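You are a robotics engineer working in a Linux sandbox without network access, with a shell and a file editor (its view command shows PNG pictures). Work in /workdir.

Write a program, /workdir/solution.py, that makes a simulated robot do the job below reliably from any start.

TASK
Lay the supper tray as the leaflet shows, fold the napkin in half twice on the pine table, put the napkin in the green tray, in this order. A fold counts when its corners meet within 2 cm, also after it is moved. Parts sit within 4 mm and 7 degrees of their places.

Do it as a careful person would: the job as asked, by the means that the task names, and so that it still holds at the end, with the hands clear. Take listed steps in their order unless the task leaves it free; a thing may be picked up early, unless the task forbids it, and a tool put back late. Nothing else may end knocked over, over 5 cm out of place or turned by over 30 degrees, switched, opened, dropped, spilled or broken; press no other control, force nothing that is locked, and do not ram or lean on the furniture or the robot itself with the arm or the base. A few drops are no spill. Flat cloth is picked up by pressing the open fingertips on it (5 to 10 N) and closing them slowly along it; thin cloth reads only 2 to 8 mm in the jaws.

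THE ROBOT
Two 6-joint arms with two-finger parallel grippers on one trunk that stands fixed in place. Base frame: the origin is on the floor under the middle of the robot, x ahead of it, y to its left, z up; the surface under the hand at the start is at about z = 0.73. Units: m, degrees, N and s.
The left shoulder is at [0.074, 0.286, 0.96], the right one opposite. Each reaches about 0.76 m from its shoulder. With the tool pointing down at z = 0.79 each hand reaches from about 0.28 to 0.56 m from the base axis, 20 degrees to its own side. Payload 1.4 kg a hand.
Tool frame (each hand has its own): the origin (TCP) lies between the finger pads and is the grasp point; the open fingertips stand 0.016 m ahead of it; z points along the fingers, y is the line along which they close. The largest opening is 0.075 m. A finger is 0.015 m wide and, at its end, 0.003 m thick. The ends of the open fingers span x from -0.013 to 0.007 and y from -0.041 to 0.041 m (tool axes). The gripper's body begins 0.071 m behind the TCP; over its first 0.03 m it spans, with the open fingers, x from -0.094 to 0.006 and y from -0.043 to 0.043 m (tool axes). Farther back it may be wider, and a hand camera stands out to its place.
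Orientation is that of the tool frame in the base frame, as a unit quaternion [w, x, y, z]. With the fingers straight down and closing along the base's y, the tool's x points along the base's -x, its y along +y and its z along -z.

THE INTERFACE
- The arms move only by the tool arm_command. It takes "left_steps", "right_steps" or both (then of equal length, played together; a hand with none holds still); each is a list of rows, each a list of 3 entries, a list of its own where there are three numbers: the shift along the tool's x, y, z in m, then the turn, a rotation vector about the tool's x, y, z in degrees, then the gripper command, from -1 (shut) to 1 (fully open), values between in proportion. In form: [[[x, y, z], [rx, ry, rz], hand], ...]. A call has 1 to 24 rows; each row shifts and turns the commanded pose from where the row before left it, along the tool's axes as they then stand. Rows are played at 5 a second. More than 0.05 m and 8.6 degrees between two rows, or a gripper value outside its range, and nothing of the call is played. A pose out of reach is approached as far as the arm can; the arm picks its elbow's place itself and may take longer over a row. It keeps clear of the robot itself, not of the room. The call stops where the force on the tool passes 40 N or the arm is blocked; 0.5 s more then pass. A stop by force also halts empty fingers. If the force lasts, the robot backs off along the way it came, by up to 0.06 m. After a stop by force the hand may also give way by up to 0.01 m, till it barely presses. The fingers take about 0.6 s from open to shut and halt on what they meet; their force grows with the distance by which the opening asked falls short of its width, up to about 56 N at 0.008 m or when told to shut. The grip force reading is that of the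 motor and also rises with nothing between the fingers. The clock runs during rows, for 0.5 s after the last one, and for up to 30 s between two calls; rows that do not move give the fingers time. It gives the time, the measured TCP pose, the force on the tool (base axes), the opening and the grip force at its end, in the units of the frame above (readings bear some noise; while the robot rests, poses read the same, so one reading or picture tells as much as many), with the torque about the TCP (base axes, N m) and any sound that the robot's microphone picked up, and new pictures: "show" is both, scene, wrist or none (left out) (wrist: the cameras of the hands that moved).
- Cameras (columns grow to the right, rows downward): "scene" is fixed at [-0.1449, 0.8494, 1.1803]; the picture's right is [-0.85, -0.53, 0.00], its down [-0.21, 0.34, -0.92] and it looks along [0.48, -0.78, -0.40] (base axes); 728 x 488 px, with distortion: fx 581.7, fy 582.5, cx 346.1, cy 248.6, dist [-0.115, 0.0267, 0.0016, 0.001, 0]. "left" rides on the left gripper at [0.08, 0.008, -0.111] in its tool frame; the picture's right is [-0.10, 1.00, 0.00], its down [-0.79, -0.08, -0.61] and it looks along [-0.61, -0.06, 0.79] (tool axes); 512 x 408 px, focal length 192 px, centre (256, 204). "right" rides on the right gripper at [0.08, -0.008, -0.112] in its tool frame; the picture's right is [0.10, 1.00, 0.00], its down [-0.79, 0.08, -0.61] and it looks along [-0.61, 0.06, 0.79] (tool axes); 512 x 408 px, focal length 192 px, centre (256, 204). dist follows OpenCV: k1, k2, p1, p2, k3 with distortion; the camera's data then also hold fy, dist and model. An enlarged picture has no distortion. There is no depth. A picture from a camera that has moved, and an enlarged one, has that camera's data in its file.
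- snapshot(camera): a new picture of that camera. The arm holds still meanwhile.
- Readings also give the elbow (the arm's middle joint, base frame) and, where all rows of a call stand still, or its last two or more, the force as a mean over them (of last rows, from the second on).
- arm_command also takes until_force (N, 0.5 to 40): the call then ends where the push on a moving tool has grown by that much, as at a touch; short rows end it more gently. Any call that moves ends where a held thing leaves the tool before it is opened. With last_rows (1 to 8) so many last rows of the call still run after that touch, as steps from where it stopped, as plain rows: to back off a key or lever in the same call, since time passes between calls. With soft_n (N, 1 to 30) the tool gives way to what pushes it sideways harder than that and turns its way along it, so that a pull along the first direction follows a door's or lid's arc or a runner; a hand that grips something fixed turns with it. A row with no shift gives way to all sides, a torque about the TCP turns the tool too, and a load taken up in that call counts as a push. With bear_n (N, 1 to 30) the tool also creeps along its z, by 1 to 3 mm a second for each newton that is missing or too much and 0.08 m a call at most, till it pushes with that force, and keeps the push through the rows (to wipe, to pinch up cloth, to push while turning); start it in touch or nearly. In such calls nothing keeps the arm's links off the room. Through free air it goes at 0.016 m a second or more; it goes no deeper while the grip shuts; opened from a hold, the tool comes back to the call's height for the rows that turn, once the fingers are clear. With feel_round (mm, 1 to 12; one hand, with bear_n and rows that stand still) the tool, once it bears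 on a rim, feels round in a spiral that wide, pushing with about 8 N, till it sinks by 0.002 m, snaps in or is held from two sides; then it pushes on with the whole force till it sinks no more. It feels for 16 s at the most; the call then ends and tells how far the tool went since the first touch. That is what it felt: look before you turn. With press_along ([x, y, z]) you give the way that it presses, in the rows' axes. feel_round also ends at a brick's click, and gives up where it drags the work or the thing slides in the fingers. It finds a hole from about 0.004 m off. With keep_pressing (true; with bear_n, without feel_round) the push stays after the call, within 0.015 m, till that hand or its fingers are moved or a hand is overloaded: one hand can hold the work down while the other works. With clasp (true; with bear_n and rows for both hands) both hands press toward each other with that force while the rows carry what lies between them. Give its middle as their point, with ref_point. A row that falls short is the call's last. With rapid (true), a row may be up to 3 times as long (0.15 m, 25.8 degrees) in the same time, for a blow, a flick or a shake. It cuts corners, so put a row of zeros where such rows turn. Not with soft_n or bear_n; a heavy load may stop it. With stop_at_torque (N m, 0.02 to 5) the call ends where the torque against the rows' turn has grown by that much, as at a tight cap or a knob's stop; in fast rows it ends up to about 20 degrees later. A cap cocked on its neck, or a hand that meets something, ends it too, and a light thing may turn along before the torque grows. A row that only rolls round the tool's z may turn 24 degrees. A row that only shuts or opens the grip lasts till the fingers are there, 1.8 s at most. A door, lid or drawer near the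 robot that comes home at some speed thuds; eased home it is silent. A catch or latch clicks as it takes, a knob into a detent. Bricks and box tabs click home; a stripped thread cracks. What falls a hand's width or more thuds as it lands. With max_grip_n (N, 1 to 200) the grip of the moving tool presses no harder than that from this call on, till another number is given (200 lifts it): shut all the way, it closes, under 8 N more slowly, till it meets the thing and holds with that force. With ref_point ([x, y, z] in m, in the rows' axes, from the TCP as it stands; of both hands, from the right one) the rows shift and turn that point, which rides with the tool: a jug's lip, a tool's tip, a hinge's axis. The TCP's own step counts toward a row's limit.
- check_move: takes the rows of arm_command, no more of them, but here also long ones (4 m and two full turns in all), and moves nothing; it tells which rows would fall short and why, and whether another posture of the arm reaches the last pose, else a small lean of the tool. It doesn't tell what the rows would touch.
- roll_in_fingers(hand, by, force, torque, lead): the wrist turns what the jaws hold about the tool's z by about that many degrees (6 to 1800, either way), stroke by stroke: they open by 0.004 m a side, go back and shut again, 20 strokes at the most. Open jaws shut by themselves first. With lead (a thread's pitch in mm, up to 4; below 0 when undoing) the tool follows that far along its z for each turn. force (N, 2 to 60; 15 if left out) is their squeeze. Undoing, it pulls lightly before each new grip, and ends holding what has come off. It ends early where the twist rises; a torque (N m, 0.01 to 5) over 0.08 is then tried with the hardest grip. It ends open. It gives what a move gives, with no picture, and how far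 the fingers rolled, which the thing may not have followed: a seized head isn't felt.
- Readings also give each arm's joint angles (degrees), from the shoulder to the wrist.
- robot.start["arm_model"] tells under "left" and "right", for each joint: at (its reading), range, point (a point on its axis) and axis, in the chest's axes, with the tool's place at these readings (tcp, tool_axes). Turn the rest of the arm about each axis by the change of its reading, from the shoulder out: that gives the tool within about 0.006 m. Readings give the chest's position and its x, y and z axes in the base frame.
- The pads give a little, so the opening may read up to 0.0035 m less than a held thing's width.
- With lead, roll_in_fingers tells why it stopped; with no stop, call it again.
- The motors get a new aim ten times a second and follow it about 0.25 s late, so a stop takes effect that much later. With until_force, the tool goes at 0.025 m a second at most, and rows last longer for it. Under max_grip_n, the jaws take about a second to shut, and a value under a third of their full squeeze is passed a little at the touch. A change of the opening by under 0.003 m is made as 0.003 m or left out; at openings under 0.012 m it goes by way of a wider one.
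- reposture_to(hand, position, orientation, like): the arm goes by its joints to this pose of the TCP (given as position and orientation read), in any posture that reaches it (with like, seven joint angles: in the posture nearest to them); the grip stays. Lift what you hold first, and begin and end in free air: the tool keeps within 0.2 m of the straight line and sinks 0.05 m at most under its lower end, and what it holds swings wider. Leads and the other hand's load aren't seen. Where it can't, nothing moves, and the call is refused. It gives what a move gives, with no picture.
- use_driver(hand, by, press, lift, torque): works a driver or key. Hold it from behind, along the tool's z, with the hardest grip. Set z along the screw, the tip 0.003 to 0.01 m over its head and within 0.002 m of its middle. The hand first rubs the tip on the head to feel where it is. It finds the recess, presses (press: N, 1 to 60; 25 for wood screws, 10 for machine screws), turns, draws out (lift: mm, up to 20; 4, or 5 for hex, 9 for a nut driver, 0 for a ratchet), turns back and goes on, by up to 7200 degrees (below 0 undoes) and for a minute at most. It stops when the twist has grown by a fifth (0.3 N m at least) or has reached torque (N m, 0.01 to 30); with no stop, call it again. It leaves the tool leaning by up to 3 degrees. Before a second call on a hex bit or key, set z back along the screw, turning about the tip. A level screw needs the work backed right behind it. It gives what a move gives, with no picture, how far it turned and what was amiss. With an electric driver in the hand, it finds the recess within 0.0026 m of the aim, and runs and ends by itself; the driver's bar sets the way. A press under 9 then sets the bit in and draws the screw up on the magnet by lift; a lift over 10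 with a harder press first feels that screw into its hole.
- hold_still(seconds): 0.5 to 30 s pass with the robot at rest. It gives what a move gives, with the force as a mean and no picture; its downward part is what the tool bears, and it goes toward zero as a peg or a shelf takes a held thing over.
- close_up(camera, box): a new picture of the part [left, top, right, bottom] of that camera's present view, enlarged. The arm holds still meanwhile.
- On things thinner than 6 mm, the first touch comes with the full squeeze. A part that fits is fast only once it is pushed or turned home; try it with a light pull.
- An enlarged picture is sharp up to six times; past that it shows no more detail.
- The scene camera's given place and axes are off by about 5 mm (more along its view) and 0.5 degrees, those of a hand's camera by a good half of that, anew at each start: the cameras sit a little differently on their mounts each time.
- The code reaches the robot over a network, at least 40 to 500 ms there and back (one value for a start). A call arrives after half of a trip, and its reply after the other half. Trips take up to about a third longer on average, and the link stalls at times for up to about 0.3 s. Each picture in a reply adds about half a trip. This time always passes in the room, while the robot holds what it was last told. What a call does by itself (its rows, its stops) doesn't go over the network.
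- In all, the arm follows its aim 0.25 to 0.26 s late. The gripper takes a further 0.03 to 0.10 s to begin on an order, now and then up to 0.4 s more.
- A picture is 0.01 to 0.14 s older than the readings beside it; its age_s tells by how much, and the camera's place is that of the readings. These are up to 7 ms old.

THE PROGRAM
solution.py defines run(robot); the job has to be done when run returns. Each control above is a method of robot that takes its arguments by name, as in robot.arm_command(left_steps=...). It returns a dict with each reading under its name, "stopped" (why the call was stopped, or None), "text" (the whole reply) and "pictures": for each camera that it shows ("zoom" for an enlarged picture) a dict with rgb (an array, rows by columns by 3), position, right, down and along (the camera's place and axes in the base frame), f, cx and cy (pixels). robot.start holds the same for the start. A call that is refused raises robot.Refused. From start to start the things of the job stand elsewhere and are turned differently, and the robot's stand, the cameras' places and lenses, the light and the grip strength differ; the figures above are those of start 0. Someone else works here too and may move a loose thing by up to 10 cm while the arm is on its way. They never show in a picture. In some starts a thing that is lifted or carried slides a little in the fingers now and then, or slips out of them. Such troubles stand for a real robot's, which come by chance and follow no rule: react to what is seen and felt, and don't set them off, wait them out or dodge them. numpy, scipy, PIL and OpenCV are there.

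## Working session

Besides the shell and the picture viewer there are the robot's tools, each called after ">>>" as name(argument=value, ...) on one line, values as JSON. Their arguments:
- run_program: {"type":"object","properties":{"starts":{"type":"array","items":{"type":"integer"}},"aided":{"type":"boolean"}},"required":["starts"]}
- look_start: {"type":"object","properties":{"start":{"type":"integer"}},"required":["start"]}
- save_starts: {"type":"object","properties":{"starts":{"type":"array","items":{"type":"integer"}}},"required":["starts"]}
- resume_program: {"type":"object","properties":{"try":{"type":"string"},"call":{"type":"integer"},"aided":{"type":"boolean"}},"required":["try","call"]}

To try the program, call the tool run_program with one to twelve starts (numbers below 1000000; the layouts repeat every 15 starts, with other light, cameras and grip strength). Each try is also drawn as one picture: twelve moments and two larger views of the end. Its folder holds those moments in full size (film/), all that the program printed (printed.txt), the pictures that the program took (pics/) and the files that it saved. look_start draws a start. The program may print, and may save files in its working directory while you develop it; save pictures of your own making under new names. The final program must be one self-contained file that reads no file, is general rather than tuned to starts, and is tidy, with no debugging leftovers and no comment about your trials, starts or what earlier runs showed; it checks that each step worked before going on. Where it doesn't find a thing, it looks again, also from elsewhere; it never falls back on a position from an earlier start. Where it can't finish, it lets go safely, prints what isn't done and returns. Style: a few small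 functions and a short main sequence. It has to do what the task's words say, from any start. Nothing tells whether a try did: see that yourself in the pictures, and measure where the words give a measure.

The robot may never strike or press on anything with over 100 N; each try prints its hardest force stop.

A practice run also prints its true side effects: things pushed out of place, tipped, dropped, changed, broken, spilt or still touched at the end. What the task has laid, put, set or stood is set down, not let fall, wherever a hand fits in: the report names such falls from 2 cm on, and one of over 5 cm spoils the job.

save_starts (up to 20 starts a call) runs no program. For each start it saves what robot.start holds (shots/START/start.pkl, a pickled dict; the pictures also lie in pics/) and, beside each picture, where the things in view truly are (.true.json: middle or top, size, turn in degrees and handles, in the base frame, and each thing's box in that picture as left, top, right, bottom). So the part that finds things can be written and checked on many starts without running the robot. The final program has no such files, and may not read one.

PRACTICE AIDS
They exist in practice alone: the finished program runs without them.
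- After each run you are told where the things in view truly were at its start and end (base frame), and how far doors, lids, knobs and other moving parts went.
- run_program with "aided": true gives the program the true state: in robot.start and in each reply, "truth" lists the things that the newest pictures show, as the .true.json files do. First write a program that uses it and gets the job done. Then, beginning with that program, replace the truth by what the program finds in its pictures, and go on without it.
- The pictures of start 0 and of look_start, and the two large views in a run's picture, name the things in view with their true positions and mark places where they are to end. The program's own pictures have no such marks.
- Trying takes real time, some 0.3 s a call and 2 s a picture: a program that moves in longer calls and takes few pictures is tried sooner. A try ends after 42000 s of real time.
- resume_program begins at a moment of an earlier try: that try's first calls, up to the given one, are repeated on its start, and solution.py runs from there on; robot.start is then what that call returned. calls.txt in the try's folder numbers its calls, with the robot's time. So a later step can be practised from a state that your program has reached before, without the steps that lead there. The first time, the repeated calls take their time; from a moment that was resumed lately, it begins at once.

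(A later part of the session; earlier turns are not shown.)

```bash
cd /workdir && ls && ls dev | head -100 && wc -l src/*.py
```

```text
__pycache__
dev
pics
runs
shots
solution.py
src
start0
body.pkl
build.py
cal1.py
cal2.py
cal3.py
cal4.py
cal5.py
cl.py
cl2.py
cl3.py
col.py
cs.py
cs.sh
dev1.py
e1.py
e10.py
e10b.py
e11.py
e11b.py
e12.py
e12b.py
e13.py
e14.py
e14b.py
e15.py
e15b.py
e16.py
e17.py
e18.py
e19.py
e2.py
e20.py
e21.py
e22.py
e23.py
e24.py
e25.py
e26.py
e27.py
e28.py
e29.py
e3.py
e30.py
e31.py
e32.py
e33.py
e34.py
e35.py
e36.py
e37.py
e38.py
e39.py
e4.py
e40.py
e41.py
e42.py
e43.py
e44.py
e45.py
e46.py
e5.py
e6.py
e7.py
e8.py
e9.py
ed.py
final_103.py
final_104.py
final_107.py
flat.py
head.py
j107.py
k1.py
k2.py
k3.py
keys.py
last.sh
lastp.py
lay.py
lev.sh
lib0.py
m1.jpg
m2.jpg
mont.py
moved.py
nap.py
near.py
o.txt
off.py
ov.pkl
p1.py
p10.py
p11.py
p12.py
p2.py
p20.py
p21.py
p22.py
p23.py
  190 src/a_base.py
  147 src/b_models.py
  305 src/c_seeing.py
  103 src/d_moving.py
  107 src/e_survey.py
  192 src/f_finding.py
  175 src/g_laying.py
  112 src/h_touch.py
  165 src/i_napkin.py
  399 src/j_folding.py
   69 src/k_main.py
 1964 total
```

```bash
cd /workdir && cp dev/final_107.py solution.py && cat runs/115_start478/out.txt | head -150
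```

```text
   find tray [ 0.843  0.288 -0.296  8.   ]
   fit r tray 257 257 257 0.11 arm [ 0.1  0.  -2.6] [ 0.3 -0.1  0.5] at [ 0.2891 -0.2931  0.73  ] [ 0.  -0.   4.4]
   wall -0.19694044846588993
   find green tray [ 0.722  0.382  0.314 -8.   ]
   fit l green tray 65 65 65 0.01 arm [-0.7 -0.  -0.3] [-0.6  3.  -0.9] at [0.3671 0.3145 0.73  ] [ 0. -0. -4.]
   find tray [ 0.82   0.266 -0.29   0.   ]
   fit l tray 194 194 193 0.13 arm [-0.1  0.8  0.3] [0.1 0.4 3.2] at [ 0.2836 -0.2908  0.73  ] [ 0.  -0.   0.3]
#1 t=4.8 {'show': 'wrist'}  l11 [0.328 0.284 0.93 ] F[1.5, 0.8, 0.2] o=75.1 g=0 r11 [ 0.299 -0.276  0.933] F[1.1, 1.0, 0.1] o=75.1 g=0
   find tray [ 0.846  0.282 -0.294  0.   ]
   fit r tray 290 290 290 0.11 arm [ 1.6  0.6 -0.1] [ 0.4 -0.1  0.5] at [ 0.2851 -0.2909  0.73  ] [ 0.  -0.   0.6]
   wall -0.19909441664710048
   find green tray [0.966 0.354 0.322 0.   ]
   fit l green tray 95 95 95 0.11 arm [ 0.1 -0.2  0.7] [-0.2 -0.1 -0.3] at [0.3519 0.3197 0.73  ] [ 0.   0.  -0.8]
   find tray [  0.348   0.782  -0.308 -32.   ]
#2 t=10.0 {'show': 'wrist'}  l13 [0.378 0.284 0.9  ] F[0.7, -0.2, -0.3] o=75.1 g=0 r13 [ 0.355 -0.198  0.882] F[0.3, -0.1, -0.1] o=75.1 g=0
   find tray [ 0.865  0.28  -0.288  0.   ]
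   fit r tray 227 225 225 0.12 arm [ 2.5 -3.5  0.1] [-0.   0.1 -0.1] at [ 0.2842 -0.2899  0.73  ] [ 0.  -0.   0.3]
   wall -0.1940705679470512
   find green tray [0.946 0.352 0.324 0.   ]
   fit l green tray 71 71 71 0.1 arm [-0.   1.3  1.3] [-0.1 -0.  -0.1] at [0.3519 0.3204 0.73  ] [ 0.   0.  -0.8]
   find tray [ 0.   0.1 -0.7 40. ]
#3 t=15.9 {'show': 'wrist'}  l16 [ 0.351 -0.084  0.901] F[-0.7, 0.6, -1.0] o=75.1 g=0 r16 [ 0.45  -0.318  0.932] F[-0.3, 0.6, 0.2] o=75.1 g=0
   find tray [  0.355   0.34   -0.294 -32.   ]
   wall -0.20195706015889048
   find green tray [ 0.   0.1 -0.7 40. ]
   find tray [ 0.809  0.28  -0.302  0.   ]
   fit l tray 292 292 292 0.12 arm [ 2.2  1.6 -5.3] [ 0.6  0.2 -0.1] at [ 0.2826 -0.2899  0.73  ] [ 0.  -0.   0.2]
#4 t=21.7 {'show': 'wrist'}  l16 [0.398 0.283 0.885] F[0.8, 0.1, 0.1] o=75.1 g=0 r16 [ 0.384 -0.297  0.88 ] F[0.7, 0.7, -0.4] o=75.1 g=0
   find tray [ 0.601  0.282 -0.29   0.   ]
   fit r tray 222 222 222 0.12 arm [-0.7 -1.6 -0.2] [-0.1  0.   0. ] at [ 0.2828 -0.2897  0.73  ] [ 0.  -0.   0.2]
   wall -0.1582663004139142
   find green tray [0.946 0.352 0.312 0.   ]
   fit l green tray 63 63 63 0.11 arm [-0.8  0.8 -0.6] [-0.2 -0.1 -0.1] at [0.353  0.3206 0.73  ] [ 0.  0. -1.]
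   find tray [ 0.   0.1 -0.7 40. ]
   fingers [-0.5  0.1  0.5 -0.1]
   fingers [-0.5 -0.3  0.3  0.3]
#5 t=26.8 {'show': 'wrist'}  l12 [0.271 0.166 1.027] F[0.2, -0.2, 0.1] o=75.1 g=0 r12 [ 0.271 -0.13   1.03 ] F[-1.1, -0.6, -0.8] o=75.1 g=0
   fit r tray 222 222 222 0.12 arm [-0.6 -0.8 -0.2] [-0.2  0.   0. ] at [ 0.2831 -0.2882  0.73  ] [ 0.  -0.   0.1]
   fit r green tray 49 49 49 0.12 arm [-0.7 -1.   1.3] [ 0.3 -0.2 -0.2] at [0.3544 0.3219 0.73  ] [ 0.   0.  -1.1]
   fit l green tray 52 52 52 0.06 arm [-1.6  0.5 -0.8] [-0.   0.1  0.1] at [0.3547 0.3218 0.73  ] [ 0.   0.  -1.1]
   fit l tray 240 240 240 0.12 arm [-0.7  0.1  0.7] [ 0.   0.1 -0.3] at [ 0.2833 -0.2877  0.73  ] [ 0.  -0.  -0.1]
   stand [ 0.467  0.244  0.09  20.   ]
   leaflet [  0.438   0.712  -0.182 -10.   ]
#6 t=32.3   l9 [0.326 0.403 0.929] F[-1.2, -0.8, 0.5] o=75.1 g=0
   way 0 0.5 0.0 0.012
#8 t=35.4   r11 [ 0.433 -0.277  0.928] F[-2.0, 1.2, 0.4] o=75.1 g=0
#9 snapshot {'camera': 'right'}
   fit r tray 50 50 50 0.12 arm [-1.   0.6 -0.1] [-0.   0.1  0.1] at [ 0.2835 -0.2878  0.73  ] [ 0.  -0.  -0.1]
   spot rice bowl 0.67 0.56 [ 0.528 -0.178]
#10 close_up {'camera': 'right', 'box': [268, 138, 352, 209]}
   fit r rice bowl 41 40 39 0.09 arm [ 0.1  0.3 -0.8] [-0.   0.1 -0.1] at [ 0.5271 -0.1789  0.7301] [ 0.2 -0.   0. ]
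   spot relish dish 0.8 0.61 [ 0.566 -0.308]
#11 close_up {'camera': 'right', 'box': [204, 154, 268, 218]}
   fit r relish dish 48 48 48 0.08 arm [ 0.  -0.1 -0.3] [ 0.   0.1 -0. ] at [ 0.5677 -0.3081  0.7301] [ 0.1 -0.1  0. ]
   spot tea cup 0.63 0.1 [ 0.522 -0.424]
#12 close_up {'camera': 'right', 'box': [118, 120, 188, 185]}
   fit r tea cup 74 74 73 0.09 arm [ 0.3 -0.4 -0.3] [0.1 0.  0. ] at [ 0.5188 -0.4207  0.7301] [-0.2 -0.2  0. ]
   off rice bowl [220.8  31.5  -5. ] 0.3
#13 t=38.3   r2 [ 0.434 -0.276  0.928] F[-0.7, 0.2, -0.3] o=30.0 g=0
   plan rice bowl 1.46 tilt 0 spins 60 60
   way 0 0.5 0.0 0.012
#17 t=44.6   r10 [ 0.486 -0.155  0.837] F[-1.3, -1.3, 0.4] o=30.0 g=0
#18 snapshot {'camera': 'right'}
   fit r tray 35 35 35 0.27 arm [ 2.  -3.2  1. ] [-0.1  0.1  0.3] at [ 0.2836 -0.2878  0.73  ] [ 0.  -0.  -0.1]
   fit r green tray 41 41 41 0.11 arm [ 0.3 -0.3  0.1] [ 0.1  0.  -0.1] at [0.354  0.3218 0.73  ] [ 0.   0.  -1.1]
#19 close_up {'camera': 'right', 'box': [155, 84, 287, 218]}
   fit r rice bowl 44 44 44 0.1 arm [-0.1  0.1 -2. ] [ 0.   0.3 -0. ] at [ 0.5282 -0.1782  0.7305] [ 0.2 -0.2  0. ]
#20 t=46.9   r4 [ 0.488 -0.151  0.817] F[2.0, 1.3, -0.1] o=30.0 g=0
   steer [ 2.  -0.   1.5]
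#21 close_up {'camera': 'right', 'box': [137, 81, 284, 229]}
   fit r rice bowl 43 43 43 0.09 arm [ 0.   0.  -0.3] [-0.  0.  0.] at [ 0.5278 -0.1782  0.7306] [ 0.2 -0.  -0. ]
#22 t=48.6   r3 [ 0.486 -0.151  0.798] F[1.5, 0.7, 0.0] o=30.0 g=0
   steer [0.8 0.7 0.4]
#23 t=49.8   r2 [ 0.485 -0.152  0.786] F[2.9, 1.4, 0.6] o=30.0 g=0
   steer [ 0.3 -0.2  0.1]
#24 snapshot {'camera': 'right'}
   ERR rice bowl est-true [ 0.1 -0.4  0.9] true-place [221.5  32.   -5.2] tilt 0.2 0 yaw 0.0 95.0
#25 t=52.1 {'max_grip_n': 30}  r4 [ 0.484 -0.151  0.785] F[-1.1, -0.6, 0.5] o=5.9 g=52
   way 0.026 0.5 0.0 0.012
#27 t=53.9   r4 [ 0.481 -0.154  0.801] F[0.0, 0.2, -1.8] o=5.9 g=51
#28 t=57.0   r12 [ 0.264 -0.183  0.828] F[1.8, 1.0, -0.8] o=5.9 g=51
#29 snapshot {'camera': 'right'}
   fit r tray 173 129 128 0.11 arm [ 0.  -0.4  0.7] [-0.   0.1  0. ] at [ 0.2836 -0.2878  0.73  ] [ 0. -0. -0.]
#30 close_up {'camera': 'right', 'box': [103, 89, 278, 254]}
   fit r rice bowl 81 79 77 0.17 arm [ 0.7 -1.4 -0. ] [-0. -0.  0.] at [ 0.3047 -0.2069  0.7737] [1.1 1.1 0.1]
   ERR rice bowl est-true [-0.1 -1.2 -0.1] true-place [-1.5  5.  38.8] tilt 1.6 1 yaw 0.1 97.0
#31 t=59.0   r3 [ 0.264 -0.186  0.81 ] F[0.5, -0.2, -0.1] o=5.9 g=50
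   steer [-0.1  0.1  1.8]
#32 t=59.9   r1 [ 0.263 -0.188  0.803] F[-0.4, -0.9, -1.0] o=5.9 g=51
   steer [-1.1 -1.4 -0.5]
#33 snapshot {'camera': 'right'}
   fit r tray 124 117 112 0.11 arm [-0.1 -0.2  0.3] [-0.   0.1  0. ] at [ 0.2844 -0.2892  0.73  ] [ 0. -0. -0.]
#34 close_up {'camera': 'right', 'box': [106, 92, 279, 256]}
   fit r rice bowl 81 79 78 0.17 arm [ 0.1  0.1 -0. ] [ 0. -0.  0.] at [ 0.305  -0.2129  0.7495] [-0.5  0.7 -0.1]
   ERR rice bowl est-true [-0.2 -0.6 -0.3] true-place [-1.5 -1.  14.8] tilt 0.8 1 yaw -0.1 96.0
#35 t=61.4   r1 [ 0.267 -0.184  0.799] F[1.3, 0.9, -1.6] o=5.9 g=51
   steer [1.9 1.6 0.2]
#36 t=62.3   r1 [ 0.263 -0.187  0.794] F[-0.8, -1.2, -0.8] o=5.9 g=51
   steer [-1.3 -1.  -0.8]
#37 t=63.2   r1 [ 0.265 -0.185  0.792] F[1.0, -0.2, -1.4] o=5.9 g=51
   steer [0.6 0.8 1.3]
#38 t=64.1   r1 [ 0.264 -0.186  0.788] F[-2.9, -1.5, 0.3] o=5.9 g=51
   steer [-0.3  0.4  0.3]
#39 snapshot {'camera': 'right'}
   ERR rice bowl est-true [-2.2 -3.6 13.7] true-place [0.5 2.  0.8] tilt 0.8 1 yaw -0.1 97.0
#40 t=65.5   r2 [ 0.265 -0.186  0.788] F[-0.6, 0.6, 0.2] o=20.5 g=0
#41 t=67.8   r8 [ 0.265 -0.187  0.835] F[0.6, 0.7, -0.1] o=20.5 g=0
   steer [-0.1 -0.6 -2.9]
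#42 snapshot {'camera': 'right'}
   fit r tray 107 107 107 0.1 arm [0.2 0.6 0.1] [-0.   0.   0.1] at [ 0.2845 -0.2891  0.73  ] [ 0. -0.  0.]
#43 close_up {'camera': 'right', 'box': [150, 84, 285, 222]}
   fit r rice bowl 41 41 41 0.03 arm [ 0. -0. -0.] [-0. -0.  0.] at [ 0.3064 -0.2107  0.7354] [0.3 0.4 0. ]
   off rice bowl [-0.6  0.4  0.4] 0.5
   off relish dish [254.2  -1.7  -5. ] 0.2
#44 t=69.9   r2 [ 0.266 -0.186  0.837] F[-0.6, -1.1, 0.6] o=75.1 g=0
   plan relish dish 1.74 tilt 0 spins -105 -90
   way 0 0.5 0.0 0.012
#48 t=76.9   r24 [ 0.567 -0.3    0.826] F[4.9, 0.4, 0.5] o=75.1 g=0
#49 t=78.0   r1 [ 0.564 -0.3    0.808] F[3.3, 0.0, -0.1] o=75.1 g=0
#50 snapshot {'camera': 'right'}
   fit r tray 137 136 136 0.11 arm [-1.3  1.1 -0. ] [ 0.2 -0.1  0. ] at [ 0.2845 -0.2891  0.73  ] [ 0. -0. -0.]
#51 close_up {'camera': 'right', 'box': [203, 110, 304, 205]}
   fit r relish dish 48 48 48 0.17 arm [-0.4 -0.1 -0.8] [-0.   0.1  0. ] at [ 0.5701 -0.308   0.7302] [0.1 0.1 0. ]
#52 t=80.1   r4 [ 0.566 -0.298  0.782] F[-4.1, 0.2, -0.5] o=75.1 g=0
   steer [-0.1  1.6 -0.8]
#53 close_up {'camera': 'right', 'box': [196, 121, 309, 223]}
   fit r relish dish 48 48 48 0.18 arm [-0.   0.   0.1] [-0. -0.  0.] at [ 0.5704 -0.307   0.7301] [0.3 0.  0. ]
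#54 t=81.7   r3 [ 0.568 -0.299  0.765] F[-5.3, 0.0, 0.4] o=75.1 g=0
   steer [ 1.3 -0.6  0.3]
#55 t=82.9   r2 [ 0.567 -0.298  0.753] F[1.5, 0.1, 0.5] o=75.1 g=0
   steer [0.7 0.2 0.7]
#56 snapshot {'camera': 'right'}
   ERR relish dish est-true [-0.1  1.1  0.4] true-place [256.   -1.   -5.2] tilt 0.3 0 yaw 0.0 71.0
#57 t=85.3 {'max_grip_n': 30}  r4 [ 0.566 -0.297  0.751] F[0.6, 0.2, 0.7] o=55.1 g=28
   way 0.026 0.5 0.0 0.012
#59 t=87.0   r4 [ 0.563 -0.298  0.77 ] F[-4.4, 0.6, 0.1] o=55.1 g=28
#60 t=90.5   r14 [ 0.309 -0.299  0.792] F[1.7, 0.6, -0.7] o=55.1 g=27
#61 snapshot {'camera': 'right'}
   fit r tray 178 136 133 0.1 arm [ 0.8  0.7 -0.2] [-0. -0. -0.] at [ 0.2845 -0.2892  0.73  ] [ 0.  0. -0.]
#62 close_up {'camera': 'right', 'box': [182, 134, 318, 249]}
   fit r relish dish 31 31 31 0.09 arm [ 0.1 -0.  -0. ] [0. 0. 0.] at [ 0.3142 -0.3063  0.7718] [-0.4  0.8 -0.1]
   ERR relish dish est-true [0.8 0.  0. ] true-place [-1.   1.  36.8] tilt 0.9 0 yaw -0.1 87.0
#63 t=92.4   r3 [ 0.311 -0.301  0.777] F[-0.3, -0.1, 0.2] o=55.1 g=27
   steer [ 1.8 -0.4  2.9]
#64 t=93.5   r2 [ 0.308 -0.299  0.77 ] F[-2.1, -1.2, 0.0] o=55.1 g=28
   steer [-0.4  0.9  0.4]
#65 snapshot {'camera': 'right'}
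   fit r tray 94 91 91 0.17 arm [ 0.1 -0.4  0.1] [-0.1  0.   0. ] at [ 0.2846 -0.2892  0.73  ] [ 0.  0. -0.]
#66 close_up {'camera': 'right', 'box': [181, 134, 319, 250]}
   fit r relish dish 31 30 29 0.09 arm [0. 0. 0.] [-0. -0.  0.] at [ 0.3134 -0.3086  0.7496] [0.  0.3 0.4]
```

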